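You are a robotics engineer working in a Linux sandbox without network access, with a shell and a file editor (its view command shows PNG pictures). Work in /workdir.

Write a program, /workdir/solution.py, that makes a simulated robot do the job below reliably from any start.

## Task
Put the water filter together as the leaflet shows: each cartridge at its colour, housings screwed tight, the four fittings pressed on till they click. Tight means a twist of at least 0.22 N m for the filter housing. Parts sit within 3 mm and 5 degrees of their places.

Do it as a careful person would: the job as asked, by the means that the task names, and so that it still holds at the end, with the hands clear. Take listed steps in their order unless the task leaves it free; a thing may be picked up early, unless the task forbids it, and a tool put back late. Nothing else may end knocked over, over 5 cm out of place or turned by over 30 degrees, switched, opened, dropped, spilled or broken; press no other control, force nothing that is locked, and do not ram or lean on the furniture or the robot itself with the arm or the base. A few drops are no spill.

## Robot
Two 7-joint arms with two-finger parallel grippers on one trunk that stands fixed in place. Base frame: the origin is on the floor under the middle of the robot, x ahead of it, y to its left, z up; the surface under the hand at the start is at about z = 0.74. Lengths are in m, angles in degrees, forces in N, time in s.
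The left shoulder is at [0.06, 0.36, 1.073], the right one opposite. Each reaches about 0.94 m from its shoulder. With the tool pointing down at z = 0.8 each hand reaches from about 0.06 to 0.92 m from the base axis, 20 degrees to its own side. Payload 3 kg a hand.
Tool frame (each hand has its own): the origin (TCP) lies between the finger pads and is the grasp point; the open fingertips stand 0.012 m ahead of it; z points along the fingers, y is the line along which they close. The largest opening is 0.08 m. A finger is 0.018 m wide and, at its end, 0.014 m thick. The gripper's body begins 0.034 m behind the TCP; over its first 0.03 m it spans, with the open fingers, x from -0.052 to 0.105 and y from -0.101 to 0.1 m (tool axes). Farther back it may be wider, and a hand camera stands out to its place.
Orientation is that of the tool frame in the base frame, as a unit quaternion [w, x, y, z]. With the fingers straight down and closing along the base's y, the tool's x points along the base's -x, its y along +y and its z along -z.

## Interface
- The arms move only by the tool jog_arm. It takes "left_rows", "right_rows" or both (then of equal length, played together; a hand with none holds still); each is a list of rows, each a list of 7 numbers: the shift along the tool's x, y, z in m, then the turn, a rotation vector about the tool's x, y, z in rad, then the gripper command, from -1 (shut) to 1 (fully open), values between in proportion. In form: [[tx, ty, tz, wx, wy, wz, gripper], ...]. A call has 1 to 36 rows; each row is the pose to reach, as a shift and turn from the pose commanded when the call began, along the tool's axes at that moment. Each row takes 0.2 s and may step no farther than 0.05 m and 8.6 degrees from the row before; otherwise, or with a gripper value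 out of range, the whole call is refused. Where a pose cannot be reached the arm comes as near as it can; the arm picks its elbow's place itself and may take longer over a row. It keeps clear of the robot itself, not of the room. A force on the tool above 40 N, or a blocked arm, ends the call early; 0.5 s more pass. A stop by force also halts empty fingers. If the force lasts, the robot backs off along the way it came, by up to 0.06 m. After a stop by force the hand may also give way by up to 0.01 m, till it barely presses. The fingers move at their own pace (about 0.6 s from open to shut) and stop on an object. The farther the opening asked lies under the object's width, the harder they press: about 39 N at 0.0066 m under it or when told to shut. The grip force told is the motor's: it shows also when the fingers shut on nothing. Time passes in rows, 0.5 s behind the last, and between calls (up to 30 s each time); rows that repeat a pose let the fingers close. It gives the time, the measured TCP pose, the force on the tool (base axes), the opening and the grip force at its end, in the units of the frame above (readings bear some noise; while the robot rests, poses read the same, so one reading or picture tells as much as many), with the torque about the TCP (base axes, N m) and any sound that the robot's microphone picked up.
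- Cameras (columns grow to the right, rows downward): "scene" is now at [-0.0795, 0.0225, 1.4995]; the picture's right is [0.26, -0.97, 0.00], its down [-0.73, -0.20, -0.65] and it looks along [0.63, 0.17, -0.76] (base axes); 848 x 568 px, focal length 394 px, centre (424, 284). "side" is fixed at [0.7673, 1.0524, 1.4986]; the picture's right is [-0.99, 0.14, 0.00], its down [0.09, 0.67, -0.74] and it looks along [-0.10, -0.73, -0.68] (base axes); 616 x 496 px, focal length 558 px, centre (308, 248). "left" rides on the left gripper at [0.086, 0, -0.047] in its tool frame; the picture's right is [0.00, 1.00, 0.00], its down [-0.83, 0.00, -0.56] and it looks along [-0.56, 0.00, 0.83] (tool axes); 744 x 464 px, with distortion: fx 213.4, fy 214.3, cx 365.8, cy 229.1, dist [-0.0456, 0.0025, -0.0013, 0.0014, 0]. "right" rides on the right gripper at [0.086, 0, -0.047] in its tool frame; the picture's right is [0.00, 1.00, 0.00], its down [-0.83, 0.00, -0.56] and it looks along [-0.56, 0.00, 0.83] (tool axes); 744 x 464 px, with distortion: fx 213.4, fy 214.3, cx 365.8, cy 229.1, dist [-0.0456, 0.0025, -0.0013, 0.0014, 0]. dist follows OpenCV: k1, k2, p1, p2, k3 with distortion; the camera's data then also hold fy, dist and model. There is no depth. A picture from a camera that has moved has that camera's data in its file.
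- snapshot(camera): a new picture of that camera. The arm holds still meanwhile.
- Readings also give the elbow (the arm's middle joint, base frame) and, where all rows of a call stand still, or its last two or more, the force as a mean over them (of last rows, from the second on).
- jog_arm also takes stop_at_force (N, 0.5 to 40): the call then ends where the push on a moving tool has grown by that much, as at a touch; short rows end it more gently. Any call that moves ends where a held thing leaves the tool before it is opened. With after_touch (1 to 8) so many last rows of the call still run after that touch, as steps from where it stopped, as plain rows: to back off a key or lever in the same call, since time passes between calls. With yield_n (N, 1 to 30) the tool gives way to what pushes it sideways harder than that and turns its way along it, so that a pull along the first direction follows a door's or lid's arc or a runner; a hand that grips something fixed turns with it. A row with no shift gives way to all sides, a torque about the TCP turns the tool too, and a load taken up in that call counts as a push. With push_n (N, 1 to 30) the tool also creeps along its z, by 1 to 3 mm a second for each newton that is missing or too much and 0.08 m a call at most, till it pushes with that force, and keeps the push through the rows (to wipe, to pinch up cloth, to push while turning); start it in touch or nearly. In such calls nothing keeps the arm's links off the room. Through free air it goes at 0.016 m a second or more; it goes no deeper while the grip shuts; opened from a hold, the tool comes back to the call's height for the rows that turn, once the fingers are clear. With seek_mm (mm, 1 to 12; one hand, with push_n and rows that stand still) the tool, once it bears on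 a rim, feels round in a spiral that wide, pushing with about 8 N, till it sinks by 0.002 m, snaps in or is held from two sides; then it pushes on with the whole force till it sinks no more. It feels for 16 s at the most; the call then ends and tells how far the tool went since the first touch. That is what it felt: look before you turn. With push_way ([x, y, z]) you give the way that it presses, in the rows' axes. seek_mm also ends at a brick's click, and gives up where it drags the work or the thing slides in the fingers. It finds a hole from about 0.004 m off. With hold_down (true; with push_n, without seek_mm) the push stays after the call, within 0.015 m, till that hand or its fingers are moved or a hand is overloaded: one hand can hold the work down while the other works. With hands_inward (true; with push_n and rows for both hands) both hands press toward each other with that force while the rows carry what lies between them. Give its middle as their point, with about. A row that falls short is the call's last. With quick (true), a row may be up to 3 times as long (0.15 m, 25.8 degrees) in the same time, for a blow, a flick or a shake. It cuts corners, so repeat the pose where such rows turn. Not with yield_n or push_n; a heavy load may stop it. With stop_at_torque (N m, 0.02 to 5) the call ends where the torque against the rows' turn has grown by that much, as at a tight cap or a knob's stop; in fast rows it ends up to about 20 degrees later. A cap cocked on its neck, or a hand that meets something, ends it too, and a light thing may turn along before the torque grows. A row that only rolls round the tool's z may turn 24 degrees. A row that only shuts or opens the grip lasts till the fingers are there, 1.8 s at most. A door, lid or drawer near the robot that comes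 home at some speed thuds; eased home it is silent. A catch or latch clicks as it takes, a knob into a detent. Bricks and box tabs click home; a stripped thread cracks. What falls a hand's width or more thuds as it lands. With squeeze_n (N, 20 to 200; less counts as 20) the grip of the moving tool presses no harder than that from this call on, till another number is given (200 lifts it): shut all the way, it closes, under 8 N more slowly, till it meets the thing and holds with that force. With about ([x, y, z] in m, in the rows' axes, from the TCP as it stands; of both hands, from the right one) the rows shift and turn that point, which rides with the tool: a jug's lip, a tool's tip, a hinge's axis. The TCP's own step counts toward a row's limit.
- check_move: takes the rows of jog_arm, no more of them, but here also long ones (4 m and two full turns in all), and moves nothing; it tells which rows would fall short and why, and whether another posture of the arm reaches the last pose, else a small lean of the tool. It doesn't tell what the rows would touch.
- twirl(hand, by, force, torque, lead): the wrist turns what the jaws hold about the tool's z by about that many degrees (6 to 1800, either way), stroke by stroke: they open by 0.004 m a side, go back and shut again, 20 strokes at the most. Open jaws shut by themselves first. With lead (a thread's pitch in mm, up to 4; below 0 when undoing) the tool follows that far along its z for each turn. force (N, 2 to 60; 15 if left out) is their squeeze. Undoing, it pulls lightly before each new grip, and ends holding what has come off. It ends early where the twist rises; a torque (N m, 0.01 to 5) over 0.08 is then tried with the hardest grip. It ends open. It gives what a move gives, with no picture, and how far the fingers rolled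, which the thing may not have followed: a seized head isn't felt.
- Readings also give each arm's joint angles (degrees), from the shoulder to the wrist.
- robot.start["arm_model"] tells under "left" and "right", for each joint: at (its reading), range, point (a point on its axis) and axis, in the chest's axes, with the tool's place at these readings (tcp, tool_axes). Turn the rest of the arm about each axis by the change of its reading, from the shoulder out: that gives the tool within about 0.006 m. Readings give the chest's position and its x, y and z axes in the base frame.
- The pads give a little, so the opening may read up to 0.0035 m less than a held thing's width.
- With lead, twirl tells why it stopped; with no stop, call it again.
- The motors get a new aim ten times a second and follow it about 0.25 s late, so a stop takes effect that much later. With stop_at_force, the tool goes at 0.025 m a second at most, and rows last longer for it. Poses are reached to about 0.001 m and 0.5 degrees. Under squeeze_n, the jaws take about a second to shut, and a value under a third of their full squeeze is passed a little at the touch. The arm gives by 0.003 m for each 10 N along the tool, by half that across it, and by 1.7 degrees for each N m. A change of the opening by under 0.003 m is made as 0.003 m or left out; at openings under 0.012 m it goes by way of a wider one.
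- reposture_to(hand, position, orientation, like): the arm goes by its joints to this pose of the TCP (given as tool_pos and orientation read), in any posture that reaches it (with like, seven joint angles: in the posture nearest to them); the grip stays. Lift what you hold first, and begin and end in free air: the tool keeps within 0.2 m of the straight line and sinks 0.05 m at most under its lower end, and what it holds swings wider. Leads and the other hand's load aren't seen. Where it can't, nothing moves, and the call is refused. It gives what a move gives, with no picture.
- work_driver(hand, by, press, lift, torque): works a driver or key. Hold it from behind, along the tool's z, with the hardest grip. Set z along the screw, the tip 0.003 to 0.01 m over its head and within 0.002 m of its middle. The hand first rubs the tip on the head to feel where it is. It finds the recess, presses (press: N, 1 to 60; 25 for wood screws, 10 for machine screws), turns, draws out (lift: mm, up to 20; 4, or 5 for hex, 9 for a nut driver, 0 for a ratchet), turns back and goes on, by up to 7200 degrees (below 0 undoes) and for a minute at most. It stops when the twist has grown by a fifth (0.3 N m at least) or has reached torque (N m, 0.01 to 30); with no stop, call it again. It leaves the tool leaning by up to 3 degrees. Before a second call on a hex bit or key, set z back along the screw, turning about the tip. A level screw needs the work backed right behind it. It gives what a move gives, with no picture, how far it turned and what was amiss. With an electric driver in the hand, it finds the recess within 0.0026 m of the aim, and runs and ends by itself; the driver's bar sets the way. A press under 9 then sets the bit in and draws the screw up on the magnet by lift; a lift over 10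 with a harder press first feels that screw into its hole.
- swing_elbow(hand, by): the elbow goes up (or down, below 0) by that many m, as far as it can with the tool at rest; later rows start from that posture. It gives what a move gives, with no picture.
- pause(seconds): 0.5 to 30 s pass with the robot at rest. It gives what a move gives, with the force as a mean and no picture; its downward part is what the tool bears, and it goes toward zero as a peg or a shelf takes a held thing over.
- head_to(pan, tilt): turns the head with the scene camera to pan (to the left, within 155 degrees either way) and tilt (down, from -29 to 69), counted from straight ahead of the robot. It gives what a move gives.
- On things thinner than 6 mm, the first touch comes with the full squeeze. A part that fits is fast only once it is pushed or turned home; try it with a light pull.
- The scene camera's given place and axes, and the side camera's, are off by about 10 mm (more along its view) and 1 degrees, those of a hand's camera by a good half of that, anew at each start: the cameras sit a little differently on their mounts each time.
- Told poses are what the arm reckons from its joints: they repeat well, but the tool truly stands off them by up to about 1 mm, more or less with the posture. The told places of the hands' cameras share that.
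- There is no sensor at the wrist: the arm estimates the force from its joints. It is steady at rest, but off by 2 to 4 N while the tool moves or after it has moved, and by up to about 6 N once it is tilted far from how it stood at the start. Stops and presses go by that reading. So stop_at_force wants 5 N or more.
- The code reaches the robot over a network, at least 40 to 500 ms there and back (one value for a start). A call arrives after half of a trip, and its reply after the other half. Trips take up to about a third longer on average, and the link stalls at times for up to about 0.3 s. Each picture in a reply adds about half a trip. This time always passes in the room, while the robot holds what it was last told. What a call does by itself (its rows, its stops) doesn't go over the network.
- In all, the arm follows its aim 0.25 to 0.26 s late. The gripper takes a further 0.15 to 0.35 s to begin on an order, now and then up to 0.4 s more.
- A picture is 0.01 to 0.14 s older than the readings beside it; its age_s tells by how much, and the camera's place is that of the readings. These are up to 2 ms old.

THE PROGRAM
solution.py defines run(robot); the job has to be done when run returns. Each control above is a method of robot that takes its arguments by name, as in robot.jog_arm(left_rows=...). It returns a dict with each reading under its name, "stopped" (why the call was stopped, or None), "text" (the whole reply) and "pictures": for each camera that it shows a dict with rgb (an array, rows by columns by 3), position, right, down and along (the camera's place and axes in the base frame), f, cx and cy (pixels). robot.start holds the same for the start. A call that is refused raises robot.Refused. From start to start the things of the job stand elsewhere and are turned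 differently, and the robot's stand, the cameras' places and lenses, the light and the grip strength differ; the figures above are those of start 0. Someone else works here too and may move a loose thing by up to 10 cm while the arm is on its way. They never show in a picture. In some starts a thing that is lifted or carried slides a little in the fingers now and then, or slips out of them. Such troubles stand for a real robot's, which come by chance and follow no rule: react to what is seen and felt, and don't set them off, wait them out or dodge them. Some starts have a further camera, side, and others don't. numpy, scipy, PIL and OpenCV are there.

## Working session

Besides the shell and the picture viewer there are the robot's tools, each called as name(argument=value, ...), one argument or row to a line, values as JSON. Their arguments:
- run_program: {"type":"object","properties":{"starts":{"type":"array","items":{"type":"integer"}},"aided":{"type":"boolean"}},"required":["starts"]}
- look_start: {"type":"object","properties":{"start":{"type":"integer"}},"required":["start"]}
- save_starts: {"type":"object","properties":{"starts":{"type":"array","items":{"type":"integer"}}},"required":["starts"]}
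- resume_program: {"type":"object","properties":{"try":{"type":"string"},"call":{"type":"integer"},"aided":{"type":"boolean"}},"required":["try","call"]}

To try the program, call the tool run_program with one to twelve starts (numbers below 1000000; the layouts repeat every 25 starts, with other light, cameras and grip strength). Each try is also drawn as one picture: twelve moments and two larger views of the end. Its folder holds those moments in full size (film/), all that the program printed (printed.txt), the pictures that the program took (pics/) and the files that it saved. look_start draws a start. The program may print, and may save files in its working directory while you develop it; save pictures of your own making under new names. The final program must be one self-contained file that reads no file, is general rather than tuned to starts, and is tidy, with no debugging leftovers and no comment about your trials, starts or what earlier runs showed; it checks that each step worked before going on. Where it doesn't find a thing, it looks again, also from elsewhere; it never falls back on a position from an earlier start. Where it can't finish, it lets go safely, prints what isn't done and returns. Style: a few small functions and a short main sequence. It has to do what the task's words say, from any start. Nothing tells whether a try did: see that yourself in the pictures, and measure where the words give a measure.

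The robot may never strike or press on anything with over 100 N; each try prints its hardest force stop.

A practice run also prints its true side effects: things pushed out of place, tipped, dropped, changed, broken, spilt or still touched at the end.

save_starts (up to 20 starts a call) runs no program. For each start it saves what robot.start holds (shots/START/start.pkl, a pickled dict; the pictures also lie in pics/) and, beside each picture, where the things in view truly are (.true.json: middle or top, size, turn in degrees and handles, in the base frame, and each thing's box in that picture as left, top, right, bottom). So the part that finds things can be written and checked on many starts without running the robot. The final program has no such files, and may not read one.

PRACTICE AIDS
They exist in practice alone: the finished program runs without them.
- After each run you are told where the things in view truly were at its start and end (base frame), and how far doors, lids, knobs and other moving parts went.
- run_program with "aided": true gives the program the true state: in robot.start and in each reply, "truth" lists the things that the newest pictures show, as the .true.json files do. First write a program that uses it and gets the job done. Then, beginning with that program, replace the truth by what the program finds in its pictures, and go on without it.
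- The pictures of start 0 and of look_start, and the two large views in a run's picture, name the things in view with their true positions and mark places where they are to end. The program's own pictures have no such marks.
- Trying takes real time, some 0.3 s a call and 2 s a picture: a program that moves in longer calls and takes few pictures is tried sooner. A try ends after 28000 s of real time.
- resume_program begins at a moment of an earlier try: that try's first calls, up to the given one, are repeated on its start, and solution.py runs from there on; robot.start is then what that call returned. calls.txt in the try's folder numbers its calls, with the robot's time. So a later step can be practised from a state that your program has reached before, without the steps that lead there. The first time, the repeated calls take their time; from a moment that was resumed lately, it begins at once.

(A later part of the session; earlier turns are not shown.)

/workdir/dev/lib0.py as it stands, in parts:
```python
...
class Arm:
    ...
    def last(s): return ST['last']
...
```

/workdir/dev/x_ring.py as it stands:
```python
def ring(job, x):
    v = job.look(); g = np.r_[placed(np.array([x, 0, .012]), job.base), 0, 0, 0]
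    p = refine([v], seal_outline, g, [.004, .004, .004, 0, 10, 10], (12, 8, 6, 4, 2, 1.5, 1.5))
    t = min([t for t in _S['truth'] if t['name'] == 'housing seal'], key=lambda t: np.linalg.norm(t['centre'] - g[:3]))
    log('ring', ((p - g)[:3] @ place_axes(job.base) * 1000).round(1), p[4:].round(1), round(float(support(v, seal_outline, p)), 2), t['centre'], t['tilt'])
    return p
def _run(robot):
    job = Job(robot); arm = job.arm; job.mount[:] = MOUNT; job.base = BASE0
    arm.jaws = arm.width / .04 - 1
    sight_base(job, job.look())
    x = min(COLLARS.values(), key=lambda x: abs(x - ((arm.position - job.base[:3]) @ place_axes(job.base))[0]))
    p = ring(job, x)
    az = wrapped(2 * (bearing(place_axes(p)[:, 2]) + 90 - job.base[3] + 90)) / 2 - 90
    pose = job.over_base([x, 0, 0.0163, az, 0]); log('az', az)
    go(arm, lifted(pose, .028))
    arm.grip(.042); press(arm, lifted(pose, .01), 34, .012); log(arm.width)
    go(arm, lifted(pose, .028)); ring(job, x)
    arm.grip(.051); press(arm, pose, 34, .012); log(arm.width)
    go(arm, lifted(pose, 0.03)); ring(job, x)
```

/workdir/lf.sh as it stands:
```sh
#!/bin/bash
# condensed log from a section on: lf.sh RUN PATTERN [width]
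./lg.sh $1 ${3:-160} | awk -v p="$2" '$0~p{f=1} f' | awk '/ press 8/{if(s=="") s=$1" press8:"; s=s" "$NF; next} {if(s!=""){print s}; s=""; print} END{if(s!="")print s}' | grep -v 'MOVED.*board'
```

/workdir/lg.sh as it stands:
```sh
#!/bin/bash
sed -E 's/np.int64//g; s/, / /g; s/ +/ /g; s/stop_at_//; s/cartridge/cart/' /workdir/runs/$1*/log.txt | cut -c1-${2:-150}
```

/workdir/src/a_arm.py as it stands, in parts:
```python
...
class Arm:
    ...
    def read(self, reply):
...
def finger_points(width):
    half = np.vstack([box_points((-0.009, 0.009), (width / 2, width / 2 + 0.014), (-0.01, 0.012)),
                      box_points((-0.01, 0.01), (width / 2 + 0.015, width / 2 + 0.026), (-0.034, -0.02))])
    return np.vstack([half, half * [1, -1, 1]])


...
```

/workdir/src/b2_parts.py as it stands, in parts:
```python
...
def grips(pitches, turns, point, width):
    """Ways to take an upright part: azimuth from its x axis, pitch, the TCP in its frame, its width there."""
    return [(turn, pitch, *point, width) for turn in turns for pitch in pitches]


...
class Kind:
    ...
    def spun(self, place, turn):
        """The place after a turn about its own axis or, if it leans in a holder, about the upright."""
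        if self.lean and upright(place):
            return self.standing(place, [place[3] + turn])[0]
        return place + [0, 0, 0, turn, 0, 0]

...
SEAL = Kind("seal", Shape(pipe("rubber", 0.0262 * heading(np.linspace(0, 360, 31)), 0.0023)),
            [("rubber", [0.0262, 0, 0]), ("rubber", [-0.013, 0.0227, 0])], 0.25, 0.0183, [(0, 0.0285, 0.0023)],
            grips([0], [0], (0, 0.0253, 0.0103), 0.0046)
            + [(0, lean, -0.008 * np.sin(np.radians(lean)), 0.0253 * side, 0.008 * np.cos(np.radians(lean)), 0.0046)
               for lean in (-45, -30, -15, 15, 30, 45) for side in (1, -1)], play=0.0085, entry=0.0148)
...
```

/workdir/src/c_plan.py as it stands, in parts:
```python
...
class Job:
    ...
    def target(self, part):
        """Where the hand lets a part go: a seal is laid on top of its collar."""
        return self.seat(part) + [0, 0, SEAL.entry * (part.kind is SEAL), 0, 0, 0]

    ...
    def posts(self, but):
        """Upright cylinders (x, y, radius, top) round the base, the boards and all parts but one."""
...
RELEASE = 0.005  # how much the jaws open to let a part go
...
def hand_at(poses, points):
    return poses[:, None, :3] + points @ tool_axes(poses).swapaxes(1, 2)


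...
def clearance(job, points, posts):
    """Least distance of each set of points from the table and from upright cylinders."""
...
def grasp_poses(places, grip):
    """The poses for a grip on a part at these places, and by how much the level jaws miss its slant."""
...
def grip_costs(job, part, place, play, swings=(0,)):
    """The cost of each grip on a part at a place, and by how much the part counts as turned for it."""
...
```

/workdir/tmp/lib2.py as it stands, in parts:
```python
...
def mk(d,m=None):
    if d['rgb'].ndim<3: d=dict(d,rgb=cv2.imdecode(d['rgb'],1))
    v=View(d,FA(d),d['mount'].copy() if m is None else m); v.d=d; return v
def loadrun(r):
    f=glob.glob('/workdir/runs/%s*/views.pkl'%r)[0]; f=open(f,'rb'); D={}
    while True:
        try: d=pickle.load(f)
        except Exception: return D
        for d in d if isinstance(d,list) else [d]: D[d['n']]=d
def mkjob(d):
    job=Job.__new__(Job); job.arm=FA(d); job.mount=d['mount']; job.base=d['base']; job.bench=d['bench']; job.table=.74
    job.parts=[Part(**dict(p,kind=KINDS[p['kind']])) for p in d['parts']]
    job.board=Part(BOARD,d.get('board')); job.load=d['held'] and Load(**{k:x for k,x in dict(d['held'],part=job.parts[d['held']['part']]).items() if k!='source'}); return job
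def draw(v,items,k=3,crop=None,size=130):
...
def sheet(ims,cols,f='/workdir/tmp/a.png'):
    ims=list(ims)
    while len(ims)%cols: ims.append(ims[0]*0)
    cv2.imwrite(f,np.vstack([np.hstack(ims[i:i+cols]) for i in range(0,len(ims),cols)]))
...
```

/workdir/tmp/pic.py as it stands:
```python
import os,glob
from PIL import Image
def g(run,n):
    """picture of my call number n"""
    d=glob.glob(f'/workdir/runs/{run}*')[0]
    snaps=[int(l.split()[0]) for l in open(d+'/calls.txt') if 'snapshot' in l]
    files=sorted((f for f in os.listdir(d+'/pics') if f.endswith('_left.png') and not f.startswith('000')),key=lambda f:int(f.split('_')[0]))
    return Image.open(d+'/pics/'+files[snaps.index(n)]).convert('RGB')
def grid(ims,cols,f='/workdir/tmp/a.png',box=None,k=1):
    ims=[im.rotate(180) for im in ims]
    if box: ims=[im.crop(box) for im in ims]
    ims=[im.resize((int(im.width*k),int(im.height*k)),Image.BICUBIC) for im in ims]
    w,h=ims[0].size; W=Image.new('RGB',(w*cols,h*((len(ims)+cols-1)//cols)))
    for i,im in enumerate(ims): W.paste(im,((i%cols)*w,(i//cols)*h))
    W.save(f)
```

View /workdir/runs/037_start36/film.png

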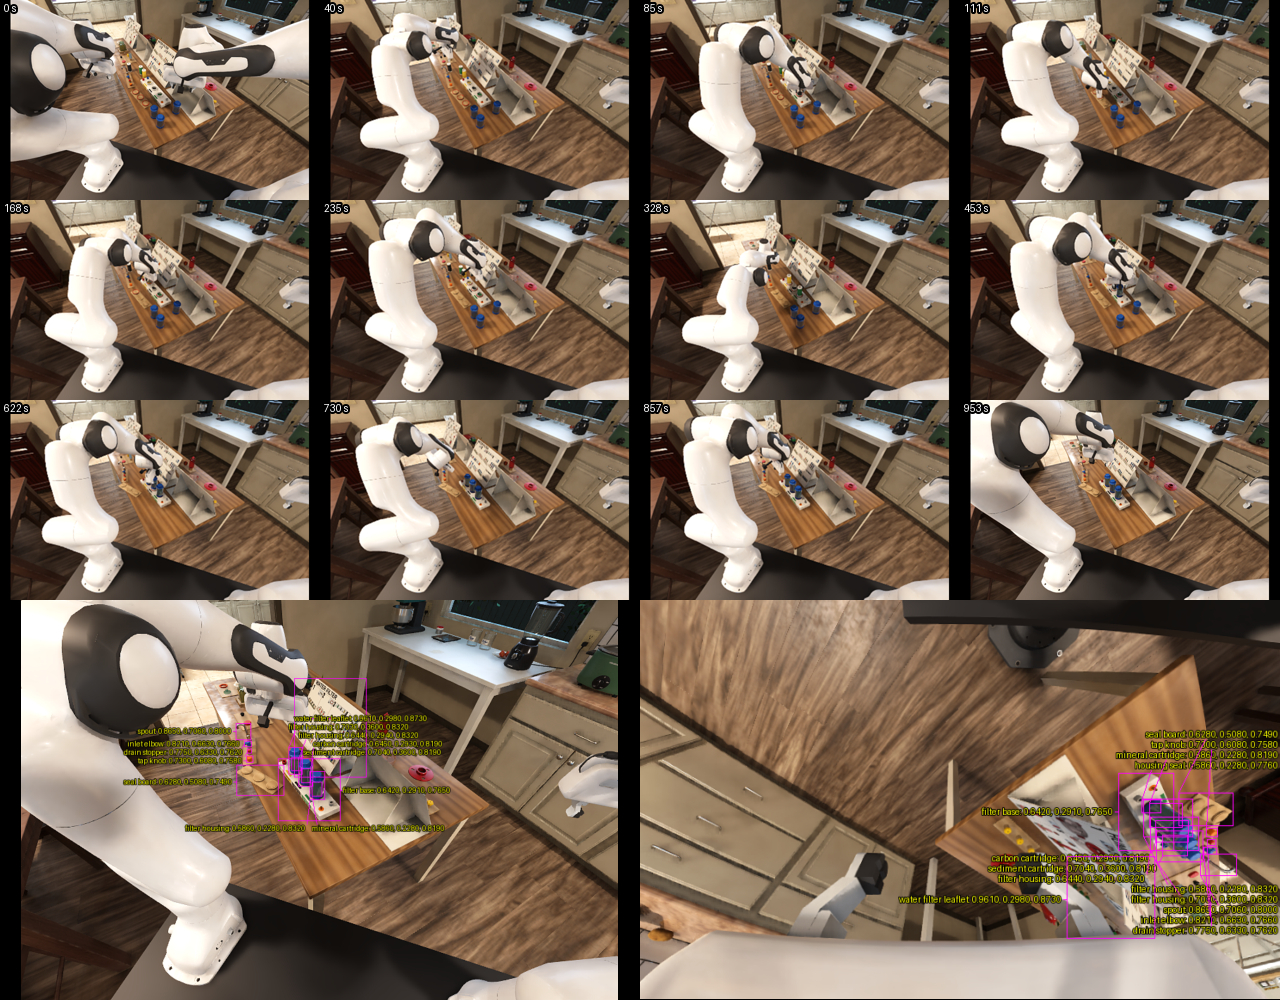

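```bash
cd /workdir && ./lg.sh 037_start36 170 | awk '$1>=140 && $1<=300' | grep  'MOVED\|=====\|!!\|plan\|taken' | head -50
```

```text
 141 230 !! {'force': 32} the force on the tool passed its limit a [] [0.672 0.293 0.791] [-0.6 2.0 5.2] 0.0516
 144 232 ===== yellow cart [0.088 0 0 0]
 144 232 plan [0.0 0.0 0.0 0.0 0.074 0.038] pick [10.0 0.0] False 1s
 155 249 taken 0.037 0.037
 170 272 ===== green cart [-0.088 0 0 0]
 170 272 plan [0.0 20.0 0.0 0.0 0.074 0.038] pick [10.0 20.0] False 1s
 180 287 taken 0.0372 0.0372
 196 311 ===== black cart [0.0 0 0 0]
 196 311 plan [0.0 25.0 0.0 0.0 0.08 0.038] pick [30.0 25.0] False 1s
 206 328 taken 0.0379 0.0379
 222 353 ===== housing [-0.088 0 0.004 0]
 222 353 plan [0.0 0.0 0.0 0.0 0.079 0.054] pick [-100.0 0.0] False 0s
 232 368 taken 0.0545 0.0545
 289 471 ===== housing [0.088 0 0.004 0]
 289 471 plan [0.0 0.0 0.0 0.0 0.079 0.054] pick [-80.0 0.0] False 1s
 299 486 taken 0.0542 0.0542
```

```bash
cd /workdir && ./lg.sh 037_start36 170 | grep MOVED | head -30; python - <<'E'
exec(open('/workdir/tmp/lib2.py').read())
D=loadrun('037_start36'); last={}
for n,d in sorted(D.items()):
    for t in d['truth']:
        if any(k in t['name'] for k in('board','stopper','knob')):
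            if t['name'] not in last or np.linalg.norm(np.array(t['centre'])-last[t['name']][1])>.003: print(n,t['name'],t['centre'],t['yaw'],'last seen',last.get(t['name'],[0])[0])
            last[t['name']]=n,t['centre']
E
```

```text
 72 120 MOVED housing seal [0.612 0.338 0.742] -115.0 0 from [0.558 0.373 0.758]
 303 493 MOVED spout [0.865 0.706 0.8] -150.0 6 from [0.8 0.634 0.801]
 303 493 MOVED tap knob [0.73 0.608 0.758] -152.0 0 from [0.68 0.519 0.758]
 303 493 MOVED inlet elbow [0.821 0.663 0.766] -151.0 0 from [0.76 0.587 0.766]
 303 493 MOVED drain stopper [0.775 0.633 0.762] -152.0 0 from [0.719 0.549 0.762]
 303 493 MOVED seal board [0.628 0.508 0.749] -110.0 0 from [0.558 0.373 0.749]
 303 493 MOVED fittings board [0.801 0.647 0.751] -152.0 0 from [0.743 0.568 0.751]
 430 720 MOVED filter base [0.642 0.291 0.765] -131.0 0 from [0.668 0.288 0.765]
 430 720 MOVED housing seal [0.645 0.293 0.776] -141.0 0 from [0.672 0.291 0.776]
 430 720 MOVED sediment cart [0.704 0.36 0.819] 167.0 0 from [0.73 0.357 0.819]
 430 720 MOVED housing seal [0.704 0.359 0.776] -89.0 0 from [0.729 0.357 0.776]
 430 720 MOVED carbon cart [0.645 0.293 0.819] -165.0 0 from [0.672 0.291 0.819]
 430 720 MOVED housing seal [0.586 0.228 0.776] -115.0 0 from [0.614 0.224 0.776]
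 430 720 MOVED mineral cart [0.586 0.228 0.819] -178.0 0 from [0.613 0.225 0.819]
5 tap knob [0.68, 0.519, 0.758] -143.0 last seen 0
5 drain stopper [0.719, 0.549, 0.762] -143.0 last seen 0
5 seal board [0.558, 0.373, 0.749] -125.0 last seen 0
5 fittings board [0.743, 0.568, 0.751] -143.0 last seen 0
303 tap knob [0.73, 0.608, 0.758] -152.0 last seen 294
303 drain stopper [0.775, 0.633, 0.762] -152.0 last seen 294
303 seal board [0.628, 0.508, 0.749] -110.0 last seen 294
303 fittings board [0.801, 0.647, 0.751] -152.0 last seen 222
```

```bash
cd /workdir && ./lg.sh 037_start36 220 | awk '$1>=289 && $1<=312' | grep -v MOVED; sed -n 296,305p runs/037_start36/calls.txt | cut -c1-200; python - <<'E'
exec(open('/workdir/tmp/pic.py').read())
grid([g('037_start36',n) for n in (294,303)],2)
E
```

```text
 289 471 base ok [0.6706 0.2918 0.774 49.1745] [0.38] err [-0.1 0.8 0.0] yaw 0.2 tilt 0
 289 471 ===== housing [0.088 0 0.004 0]
 289 471 plan [0.0 0.0 0.0 0.0 0.079 0.054] pick [-80.0 0.0] False 1s
 292 476 sight housing ok [0.3641 0.1444 0.7400 0 0 0] [0.23] err [0.1 0.4 0.0] tilt 0
 294 477 sight housing ok [0.3645 0.1445 0.7400 0 0 0] [0.32] err [0.5 0.5 0.0] tilt 0
 299 486 taken 0.0542 0.0542
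 303 493 load SLID ([-0.0] 'err [-3.7 6.1 22.1] tilt 6') 0.0535 [0.6601 0.4141 0.7526 -50 -5 -4]err [0.5 0.9 0.3] tilt 6
 303 493 base ok [0.6711 0.292 0.774 49.0966] [0.33] err [0.5 1.0 0.0] yaw 0.1 tilt 0
 307 498 load ok ([0.41] 'err [0.4 1.7 -0.4] tilt 1') 0.0535 
 307 498 base ok [0.6709 0.2914 0.774 49.2351] [0.36] err [0.3 0.4 0.0] yaw 0.2 tilt 0
 310 506 press 8 left 11.0
296 481.1 s jog_arm
297 482.7 s jog_arm
298 484.1 s jog_arm
299 485.7 s jog_arm
300 486.9 s jog_arm
301 492.0 s jog_arm
302 493.0 s jog_arm
303 493.1 s snapshot
304 494.9 s jog_arm
305 497.4 s jog_arm
```

View /workdir/tmp/a.png

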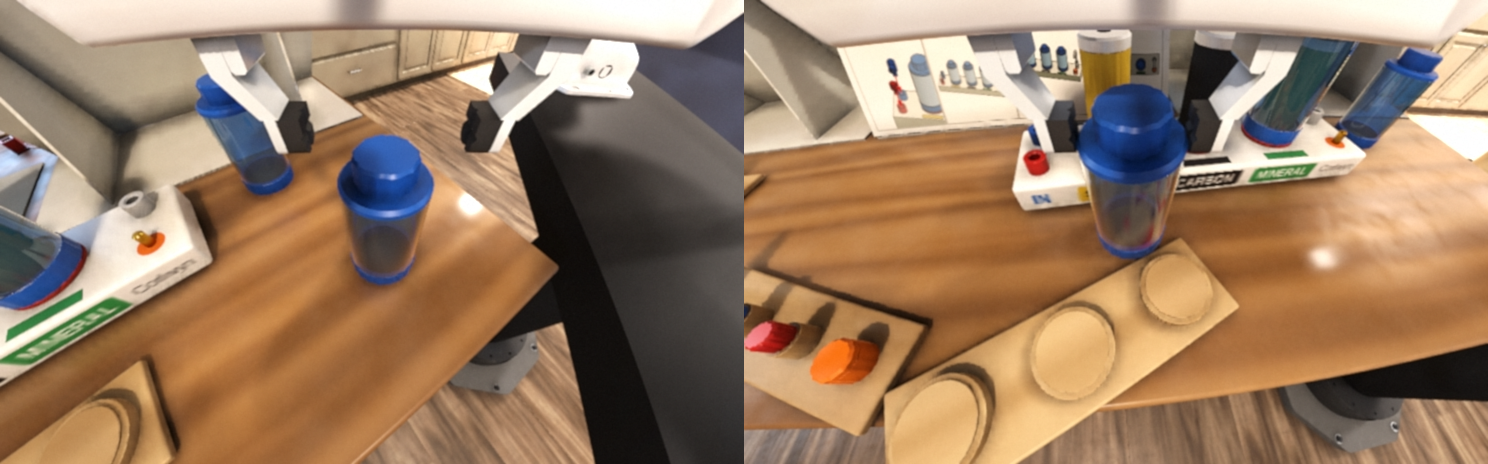

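```bash
cd /workdir && cat > tmp/t4.py <<'E'
exec(open('/workdir/tmp/lib2.py').read())
D=loadrun('037_start9'); ims=[]
for n in sorted(D):
    if n in (29,) or 44<n<=79 and n not in(67,):
        d=D[n]; v=mk(d); ims.append(draw(v,[],k=3,crop=[.555,.357,.757],size=110)); cv2.putText(ims[-1],str(n),(5,20),0,.6,(0,0,255),2)
sheet(ims,5)
job=mkjob(D[84]); p=[q for q in job.parts if q.seat][0]; print(p.place,p.home,p.touched)
print(grip_costs(job,p,p.place,SEAL.play)); print(grip_costs(job,p,job.target(p),RELEASE))
E
python tmp/t4.py
```

```text
[ 0.5594  0.3591  0.7574  0.     -7.2237  7.8272] [0.5521 0.3542 0.7583 0.     0.     0.    ] True
(array([inf, inf, inf, inf, inf, inf, inf, inf, inf, inf, inf, inf, inf]), array([-47.2961, -47.2961, -47.2961, -47.2961, -47.2961, -47.2961, -47.2961, -47.2961, -47.2961, -47.2961, -47.2961, -47.2961, -47.2961]))
(array([0.0135, 4.8373, 8.5361, 2.174 , 2.1177, 1.144 , 1.0155, 0.6142, 0.6026, 1.2149, 1.2019, 6.8839, 6.8698]), array([-106.8505,   23.1495,  113.1495,   13.1495, -186.8505,    3.1495, -186.8505, -106.8505, -106.8505, -106.8505, -106.8505, -106.8505, -106.8505]))
```

View /workdir/tmp/a.png

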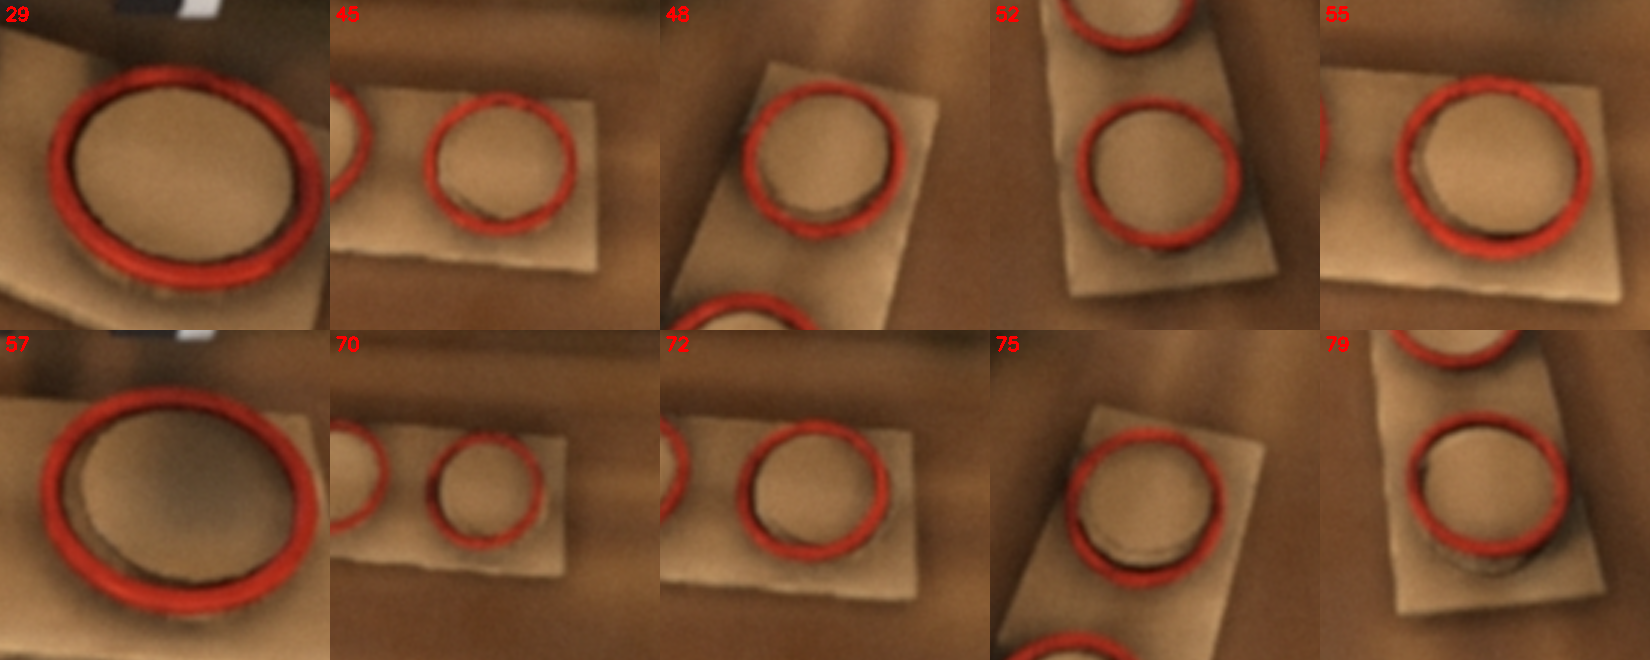

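```bash
cd /workdir && cat > tmp/t5.py <<'E'
exec(open('/workdir/tmp/lib2.py').read())
ims=[]
for r in ('0','7','23','30','36'):
    D=loadrun('037_start'+r+'/'); o=[]
    for n,d in sorted(D.items()):
        if d['held'] and d['part']=='seal':
            o.append((n,(d['held']['origin']*1000).round(1).tolist(),d['w']))
            if len(o)==1: job=mkjob(d); ims.append(draw(mk(d),[],k=3,crop=job.arm.position-[0,0,.008],size=130))
    print(r,o)
sheet(ims,5)
for t in json.load(open('shots/9/pics/000_scene.true.json'))['things']:
    if 'seal' in t['name']: print(t)
E
python tmp/t5.py; ./lg.sh 037_start9 | grep -n 'left the' ; grep -n 'seal' dev/e*.py dev/x_ring.py | head
```

```text
19: 34 67 !! {} the held thing left the tool; the comman [] [0.561 0.378 0.787] [-1.5 1.2 -1.0] 0.0
dev/e1.py:10:    L.look('seal',uvz(.70,-.06,.88),down(-45,0))
dev/e2.py:21:    L.go(np.array([.591,.402,.80]),down(-45,0)); L.snap('seal0')
dev/e2.py:22:    L.go(np.array([.591,.402,.785])+V*.0,down(-45,0)); L.snap('seal1')
dev/e2.py:23:    L.go(np.array([.591,.402,.81])+V*.03,down(-45,25)); L.snap('seal2')
dev/e3.py:16:    L.go(np.array([.591,.402,.80]),down(-45,0),hold=3); L.snap('seal0')
dev/e3.py:17:    L.go(np.array([.591,.402,.78])+V*.0,down(-45,0),hold=3); L.snap('seal1')
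dev/e3.py:18:    L.go(np.array([.591,.402,.80])-V*.02,down(-45,35),hold=3); L.snap('seal2')
dev/e4.py:4:    seals=[(.642,.465),(.592,.402),(.543,.340)]
dev/e4.py:5:    for i,(s,w) in enumerate(zip(seals,(.055,.053,.050))):
dev/e4.py:10:        L.go(L.p+Z*.06,R,step=.02); tr(L.snap(f's{i}c'),'seal')Traceback (most recent call last):
  File "/workdir/tmp/t5.py", line 4, in <module>
    D=loadrun('037_start'+r+'/'); o=[]
  File "<string>", line 13, in loadrun
IndexError: list index out of range
```

View /workdir/tmp/a.png

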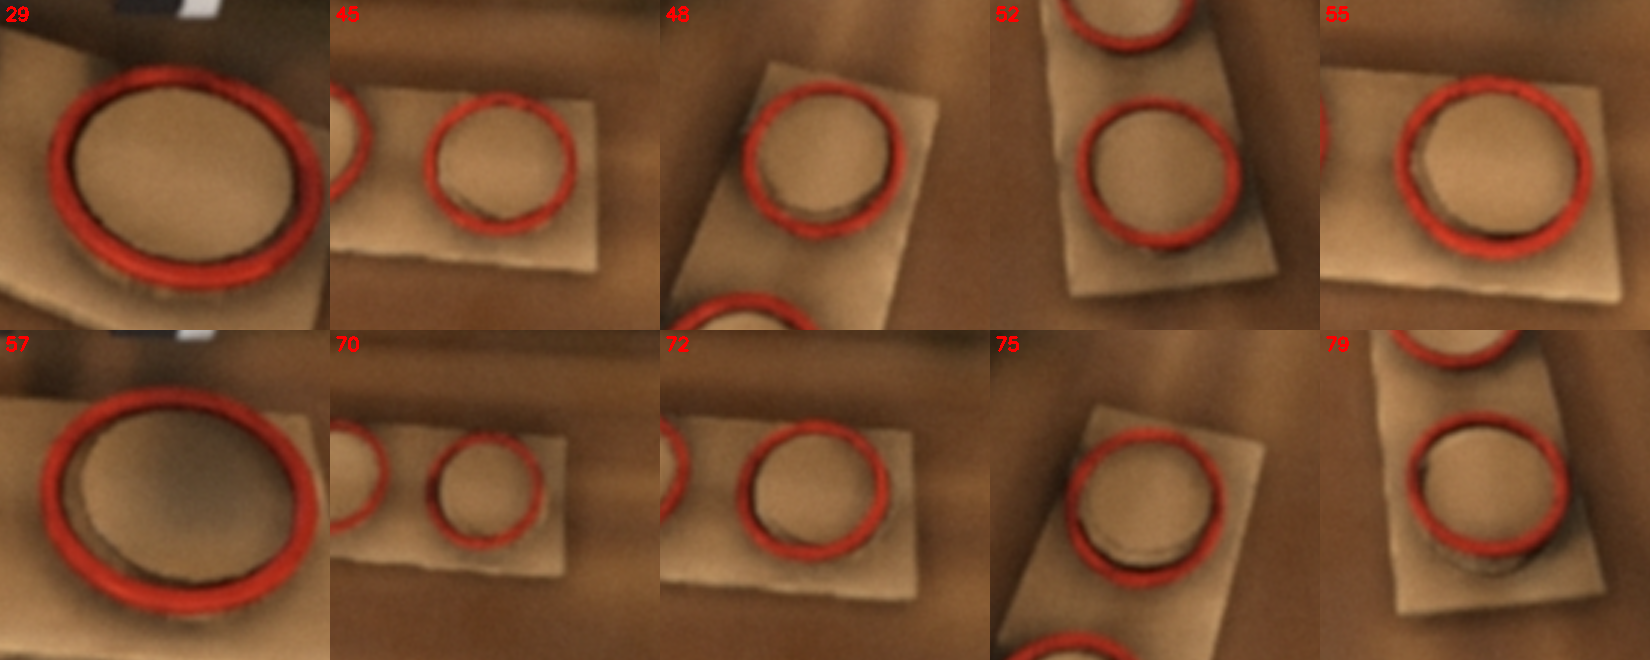

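```bash
cd /workdir && sed -i "s#+r+'/')#+r)#" tmp/t5.py && python tmp/t5.py; cat dev/e4.py dev/e5.py | cut -c1-220
```

```text
0 [(38, [-0.1, -25.3, 11.7], 0.0047), (67, [0.3, -25.3, 11.7], 0.0047), (97, [-0.2, -25.3, 11.6], 0.0045)]
7 [(49, [0.3, -25.3, 11.9], 0.0046), (79, [0.2, -25.3, 12.3], 0.0046), (109, [0.0, -25.3, 12.1], 0.0046)]
23 [(38, [0.5, -25.3, 12.1], 0.0046), (68, [-0.1, -25.3, 12.2], 0.0046), (70, [-3.3, -25.3, 5.0], 0.0046), (100, [0.6, -25.3, 12.4], 0.0045)]
30 [(37, [-0.3, -25.3, 11.4], 0.0046), (67, [0.5, -25.3, 11.5], 0.0046), (96, [0.2, -25.3, 11.6], 0.0046)]
36 [(38, [-0.2, -25.3, 11.9], 0.0046), (99, [-0.0, -25.3, 10.6], 0.0046), (129, [0.5, -25.3, 12.4], 0.0043)]
{'name': 'housing seal', 'centre': [0.666, 0.465, 0.758], 'size': [0.057, 0.057, 0.004], 'yaw': -136.0, 'tilt': 0, 'foot_top_z': [0.756, 0.761], 'box': [376, 221, 395, 234]}
{'name': 'housing seal', 'centre': [0.608, 0.409, 0.758], 'size': [0.057, 0.057, 0.004], 'yaw': -136.0, 'tilt': 0, 'foot_top_z': [0.756, 0.761], 'box': [384, 238, 404, 252]}
{'name': 'housing seal', 'centre': [0.551, 0.354, 0.758], 'size': [0.057, 0.057, 0.004], 'yaw': -136.0, 'tilt': 0, 'foot_top_z': [0.756, 0.761], 'box': [393, 256, 413, 271]}
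def run(robot):
    L=Arm(robot,'left'); Rr=Arm(robot,'right')
    Rr.go(np.array([.35,-.40,1.10]),down(0))
    seals=[(.642,.465),(.592,.402),(.543,.340)]
    for i,(s,w) in enumerate(zip(seals,(.055,.053,.050))):
        R=down(-45)
        L.go(np.array([*s,.83]),R,g=op(.067))
        fine(L,np.array([*s,.7685]),R,step=.02); L.snap(f's{i}a')
        L.go(L.p,R,g=op(w),hold=5,tag='close'); L.snap(f's{i}b')
        L.go(L.p+Z*.06,R,step=.02); tr(L.snap(f's{i}c'),'seal')
        fine(L,bp(.088*(1-i),0,.806),R,step=.03); tr(L.snap(f's{i}d'),'seal')
        L.go(bp(.088*(1-i),0,.787),R,step=.004,stop_at_force=6); tr(L.snap(f's{i}e'),'seal')
        L.go(L.p,R,g=op(.066),hold=3,tag='open')
        L.go(L.p+Z*.05,R); tr(L.snap(f's{i}f'),'seal')
def run(robot):
    L=Arm(robot,'left'); Rr=Arm(robot,'right')
    Rr.go(np.array([.35,-.40,1.10]),down(0))
    seals=[(.642,.465),(.592,.402),(.543,.340)]
    for i,(s,w,dx) in enumerate(zip(seals,(.0555,.056,.0555),(-.001,-.001,-.002))):
        R=down(-45)
        L.go(np.array([*s,.83]),R,g=op(.067))
        fine(L,np.array([*s,.7675]),R,step=.02)
        L.go(L.p,R,g=op(w),hold=5,tag='close')
        L.go(L.p+Z*.06,R,step=.02)
        fine(L,bp(.088*(1-i),dx,.806),R,step=.03); L.snap(f's{i}d')
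        L.go(bp(.088*(1-i),dx,.787),R,step=.004,stop_at_force=6); L.snap(f's{i}e')
        L.go(L.p,R,g=op(.066),hold=3,tag='open')
        L.go(L.p+Z*.05,R); tr(L.snap(f's{i}f'),'seal')
    R=down(0,5)
    c=np.array([.826,.506,.820])
    L.go(c+Z*.08,R,g=1); fine(L,c,R,step=.02); L.snap('c0')
    L.go(c,R,g=-1,hold=5,squeeze_n=20,tag='close'); L.go(c+Z*.07,R); tr(L.snap('c1'),'sedi')
    R=down(-45,5)
    fine(L,bp(.088,0,.876),R); tr(L.snap('c2'),'sedi')
    L.go(bp(.088,0,.850),R,step=.004,stop_at_force=6); tr(L.snap('c3'),'sedi')
    L.jog([[0,0,0,0,0,0,-1]]*5,push_n=10,seek_mm=4); L.rep('seek'); tr(L.snap('c4'),'sedi')
    L.go(L.p,R,g=1,hold=3); L.go(L.p+Z*.06,R); tr(L.snap('c5'),'sedi')
```

View /workdir/tmp/a.png

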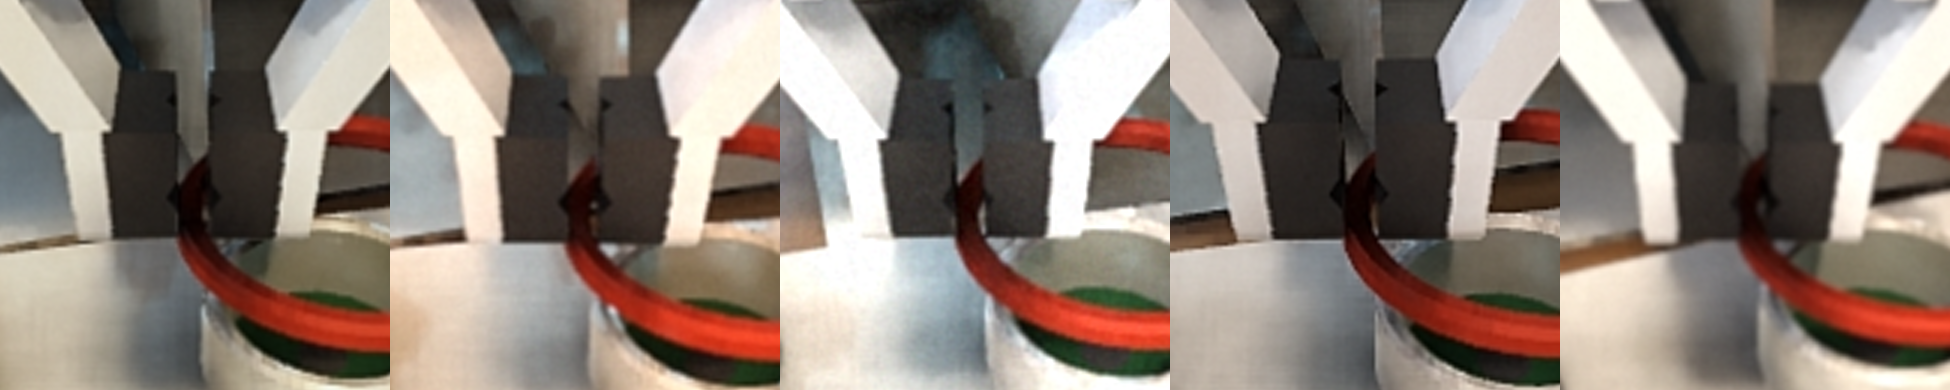

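```bash
cd /workdir && cat > tmp/t4.py <<'E'
exec(open('/workdir/tmp/lib2.py').read())
D=loadrun('037_start9')
job=mkjob(D[84]); p=[q for q in job.parts if q.seat][0]
for q in job.parts: print(q.kind.name,q.place,q.lost)
places=np.array([SEAL.spun(p.place,t) for t in range(0,360,45)])
poses,slant=grasp_poses(places,np.array(SEAL.grips[0])); print(poses,slant)
for post in job.posts(p):
    c=clearance(job,hand_at(poses,finger_points(.013)),[post])
    if c.min()<.002: print(np.round(post,4),c)
E
python tmp/t4.py; for s in 0 7 23 30; do echo == $s; ./lf.sh 037_start$s "=====" 150 | grep -v 'stroke\|sight\|load ok\|base ok\|ring \|taken\|MOVED\|plan\|===== [shygb][eorl]' | grep -v 'press 32 left [0-2]\.\|force.: 32' | cut -c1-140; done
```

```text
seal [0.6087 0.4091 0.7583 0.     0.     0.    ] False
seal [ 0.5594  0.3591  0.7574  0.     -7.2237  7.8272] True
seal [0.6663 0.4654 0.7583 0.     0.     0.    ] False
green cartridge [0.8986 0.4654 0.74   0.     0.     0.    ] False
yellow cartridge [0.8519 0.515  0.74   0.     0.     0.    ] False
black cartridge [0.9296 0.56   0.74   0.     0.     0.    ] False
housing [0.4275 0.1565 0.74   0.     0.     0.    ] False
housing [0.5227 0.0912 0.74   0.     0.     0.    ] False
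housing [0.3618 0.0477 0.74   0.     0.     0.    ] False
stopper [0.7711 0.5684 0.7485 0.     0.     0.    ] False
elbow [  0.8112   0.6054   0.748  130.9684   0.       0.    ] False
knob [0.7343 0.5339 0.7485 0.     0.     0.    ] False
spout [  0.8551   0.6463   0.748  132.9351  -4.3928  -4.087 ] False
[[   0.5606    0.3844    0.7676    0.4959   -7.9305]
 [   0.5429    0.3783    0.7675   44.9605  -10.6431]
 [   0.5341    0.3606    0.7676   89.5034   -7.3361]
 [   0.5416    0.3411    0.7677 -224.9598    0.4392]
 [   0.561     0.3338    0.7676 -179.5041    7.9305]
 [   0.5786    0.3425    0.7675 -135.0395   10.6431]
 [   0.5847    0.3602    0.7676  -90.4966    7.3361]
 [   0.5773    0.3769    0.7677  -44.9598   -0.4392]] [0.1254 0.0074 0.1358 0.1847 0.1254 0.0074 0.1358 0.1847]
[0.5521 0.3542 0.0285 0.756 ] [-0.0015 -0.0019 -0.0014 -0.0004 -0.0015 -0.0019 -0.0014 -0.0004]
[0.6087 0.4091 0.0285 0.7606] [ 0.0122  0.0141  0.0146  0.0156  0.0145  0.0141  0.0129 -0.004 ]
== 0
 132 236 press 32 left -0.3
 138 244 confirm True err [-0.6 0.6 0.0] tilt 0
 158 281 press 32 left -0.3
 164 288 confirm True err [-1.0 0.1 0.0] tilt 0
 183 325 press 32 left -0.7
 189 334 confirm True err [-0.1 0.1 0.0] tilt 0
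210 press8: 10.9
 254 460 tight True 908
279 press8: 10.4
 323 595 tight True 909
347 press8: 10.2
 396 741 tight True 912
 400 745 ===== stopper [0.158 0.0237 0 0]
 419 779 !! {'force': 8} the force on the tool changed by as much ['heard: snap'] [0.757 0.407 0.805] [1.3 -0.3 -2.4] 0.0166
419 press8: 0.5
 420 782 press 33 left -0.4
 426 792 confirm True err [0.5 0.2 -0.5] tilt 0
 426 792 ===== elbow [0.158 -0.0223 0 90]
442 press8: 0.3
465 press8: 2.0
 466 877 !! {'force': 33} the force on the tool changed by as much ['heard: snap'] [0.783 0.376 0.805] [-2.0 -2.2 1.0] 0.0281
 466 877 press 33 left 0.7
 472 887 confirm True err [0.6 0.5 0.0] yaw 1.4 tilt 0
 472 887 ===== knob [-0.162 0.0238 0 0]
491 press8: 2.2
 492 923 !! {'force': 33} the force on the tool changed by as much ['heard: snap'] [0.512 0.199 0.792] [-4.6 1.4 1.2] 0.0238
 492 923 press 33 left 0.2
 498 933 confirm True err [0.3 -0.0 -0.5] tilt 0
 498 933 ===== spout [-0.162 -0.022 0 90]
 501 939 spout True False [0.8684 0.6366 0.7480 127 -5 -4] [0.25] err [-0.7 1.3 -1.0] yaw 0.6 tilt 4
 503 942 spout True False [0.8681 0.6369 0.7480 127 -5 -4] [0.12] err [-1.1 1.6 -1.0] yaw 0.6 tilt 4
518 press8: 1.9
 519 974 !! {'force': 33} the force on the tool changed by as much ['heard: snap'] [0.532 0.175 0.87] [-5.1 -1.3 2.6] 0.0104
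 519 974 press 33 left -1.1
 524 981 confirm True err [-0.1 0.4 0.0] yaw -1.0 tilt 0
== 7
 144 258 press 32 left -0.1
 150 264 confirm True err [-0.6 0.8 0.0] tilt 0
 169 299 press 32 left -0.6
 175 306 confirm True err [-0.8 -0.7 0.0] tilt 0
 195 342 press 32 left -0.1
 201 350 confirm True err [-0.5 0.8 0.0] tilt 0
222 press8: 10.7
 266 474 tight True 912
291 press8: 10.8
 339 612 tight True 915
 342 616 base SHIFTED [0.6852 0.2905 0.774 35.5318] [0.43] err [0.9 0.2 0.0] yaw 0.5 tilt 0
364 press8: 10.5
 413 756 tight True 927
 417 760 ===== stopper [0.158 0.0237 0 0]
436 press8: 13.9 14.3 4.4
 443 806 !! {'force': 33} the force on the tool changed by as much ['heard: snap'] [0.774 0.404 0.804] [0.4 3.4 2.6] 0.0168
 443 806 press 33 left -0.3
 449 816 confirm True err [0.9 -0.4 -0.5] tilt 0
 449 816 ===== elbow [0.158 -0.0223 0 90]
466 press8: -0.2
 473 878 HUNT elbow
 486 906 found [0.7015 0.5475 0.7480 -0 0 0] 8s
 490 919 HUNT elbow
 503 945 found [0.7015 0.5474 0.7480 0 0 0] 7s
 507 958 HUNT elbow
 530 1005 found [0.7014 0.5475 0.7480 -0 0 0] 10s
 534 1018 HUNT elbow
 551 1057 found [0.7015 0.5475 0.7480 -0 0 0] 12s
572 press8: 1.4
 573 1106 !! {'force': 33} the force on the tool changed by as much ['heard: snap'] [0.798 0.371 0.806] [3.9 0.4 0.4] 0.028
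 573 1106 press 33 left 0.4
 582 1119 confirm True err [0.6 0.1 0.0] yaw 0.1 tilt 0
 582 1119 ===== knob [-0.162 0.0238 0 0]
601 press8: 1.7
 602 1153 !! {'force': 33} the force on the tool changed by as much ['heard: snap'] [0.513 0.221 0.792] [-4.2 1.6 1.1] 0.0234
 602 1153 press 33 left 0.7
 611 1164 confirm True err [0.4 -0.6 -0.5] tilt 0
 611 1164 ===== spout [-0.162 -0.022 0 90]
 614 1171 spout True False [0.7848 0.6265 0.7480 134 -4 -4] [0.4] err [-0.5 1.3 -1.0] yaw 1.2 tilt 4
 616 1173 spout True False [0.7847 0.6263 0.7480 134 -4 -4] [0.46] err [-0.6 1.1 -1.0] yaw 1.2 tilt 4
631 press8: 0.9
 632 1204 !! {'force': 33} the force on the tool changed by as much ['heard: snap'] [0.533 0.194 0.869] [3.1 -0.1 1.2] 0.0101
 632 1204 press 33 left -2.5
 637 1210 confirm True err [0.3 0.5 0.0] yaw -0.5 tilt 0
== 23
 68 131 load SLID ([0.07] 'err [-0.2 -1.1 -4.9] tilt 12') 0.0046 [0.7676 0.3423 0.8123 -30 -0 -1]err [2.6 -2.7 2.3] tilt 12
 140 256 confirm True err [-0.9 0.1 0.0] tilt 1
 166 302 confirm True err [-1.0 -1.1 0.0] tilt 0
 192 351 confirm True err [-1.1 -0.9 0.0] tilt 0
213 press8: 10.9
 257 484 tight True 915
282 press8: 10.7
 330 626 tight True 916
355 press8: 10.9
 404 775 tight True 909
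 408 780 ===== stopper [0.158 0.0237 0 0]
427 press8: 1.8
 428 819 !! {'force': 33} the force on the tool changed by as much ['heard: snap'] [0.776 0.413 0.804] [-3.2 -0.6 1.8] 0.0168
 428 819 press 33 left -1.2
 434 829 confirm True err [0.2 -0.8 -0.5] tilt 0
 434 829 ===== elbow [0.158 -0.0223 0 90]
451 press8: 0.3
475 press8: 10.7 11.3 1.6
 482 939 !! {'force': 33} the force on the tool changed by as much ['heard: snap'] [0.804 0.383 0.806] [6.2 1.3 2.0] 0.0281
 482 939 press 33 left 0.2
 488 949 confirm True err [0.9 -0.5 0.0] yaw 0.1 tilt 0
 488 949 ===== knob [-0.162 0.0238 0 0]
506 press8: 11.8 12.1 12.6 1.4
 516 998 !! {'force': 33} the force on the tool changed by as much ['heard: snap'] [0.539 0.198 0.792] [-0.3 1.6 2.3] 0.0235
 516 998 press 33 left 0.1
 522 1007 confirm True err [-0.2 -0.5 -0.5] tilt 0
 522 1007 ===== spout [-0.162 -0.022 0 90]
 525 1014 spout True False [0.7836 0.6267 0.7480 134 -4 -4] [0.44] err [0.3 0.6 -1.0] yaw -0.2 tilt 5
 527 1016 spout True False [0.7836 0.6265 0.7480 134 -4 -4] [0.39] err [0.3 0.4 -1.0] yaw -0.2 tilt 5
542 press8: 11.8 11.7 11.9 11.9 11.8 12.1 12.0 11.4 11.6 12.0 11.6 12.0 11.8 11.9 11.5 11.9 11.8 12.0 11.7 11.8 11.9 12.0 11.4 11.8 11.8 11.
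 621 1168 !! {'force': 33} the force on the tool changed by as much ['heard: snap'] [0.564 0.172 0.869] [-3.5 -1.4 3.1] 0.0102
 621 1168 press 33 left -2.5
 626 1175 confirm True err [-0.3 -0.1 0.0] yaw -0.3 tilt 0
== 30
 79 144 press 32 left -0.1
 108 191 press 32 left -0.2
 131 228 press 32 left -0.0
 137 234 confirm True err [-0.7 1.0 0.0] tilt 0
 162 275 confirm True err [-1.3 0.6 0.0] tilt 0
 188 319 confirm True err [-1.1 -0.1 0.0] tilt 0
209 press8: 11.2
 257 449 tight True 929
282 press8: 10.2
 326 582 tight True 913
351 press8: 10.7
 400 726 tight True 912
 404 730 ===== stopper [0.158 0.0237 0 0]
423 press8: 1.6
 424 767 !! {'force': 33} the force on the tool changed by as much ['heard: snap'] [0.744 0.415 0.802] [-1.8 -1.9 3.9] 0.0167
 424 767 press 33 left -1.9
 430 777 confirm True err [-0.7 0.3 -0.5] tilt 0
 430 777 ===== elbow [0.158 -0.0223 0 90]
446 press8: 0.4
469 press8: 1.1
 470 858 !! {'force': 33} the force on the tool changed by as much ['heard: snap'] [0.771 0.383 0.804] [-0.6 -1.1 4.1] 0.0281
 470 858 press 33 left -0.9
 476 868 confirm True err [0.0 0.6 0.0] yaw 0.6 tilt 0
 476 868 ===== knob [-0.162 0.0238 0 0]
495 press8: 2.1
 496 902 !! {'force': 33} the force on the tool changed by as much ['heard: snap'] [0.5 0.207 0.791] [-1.2 0.5 -1.4] 0.0239
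 496 902 press 33 left -1.2
 502 911 confirm True err [-0.3 -0.0 -0.5] tilt 0
 502 911 ===== spout [-0.162 -0.022 0 90]
 505 917 spout True False [0.8069 0.6604 0.7480 139 -4 -5] [0.42] err [-1.8 0.9 -1.0] yaw 0.2 tilt 5
 507 919 spout True False [0.8064 0.6608 0.7480 139 -4 -5] [0.39] err [-2.3 1.2 -1.0] yaw 0.2 tilt 5
522 press8: 1.3
 523 951 !! {'force': 33} the force on the tool changed by as much ['heard: snap'] [0.521 0.182 0.868] [1.3 -2.0 1.8] 0.0103
 523 951 press 33 left -3.4
 528 957 confirm True err [0.2 0.1 0.0] yaw -0.2 tilt 0
```

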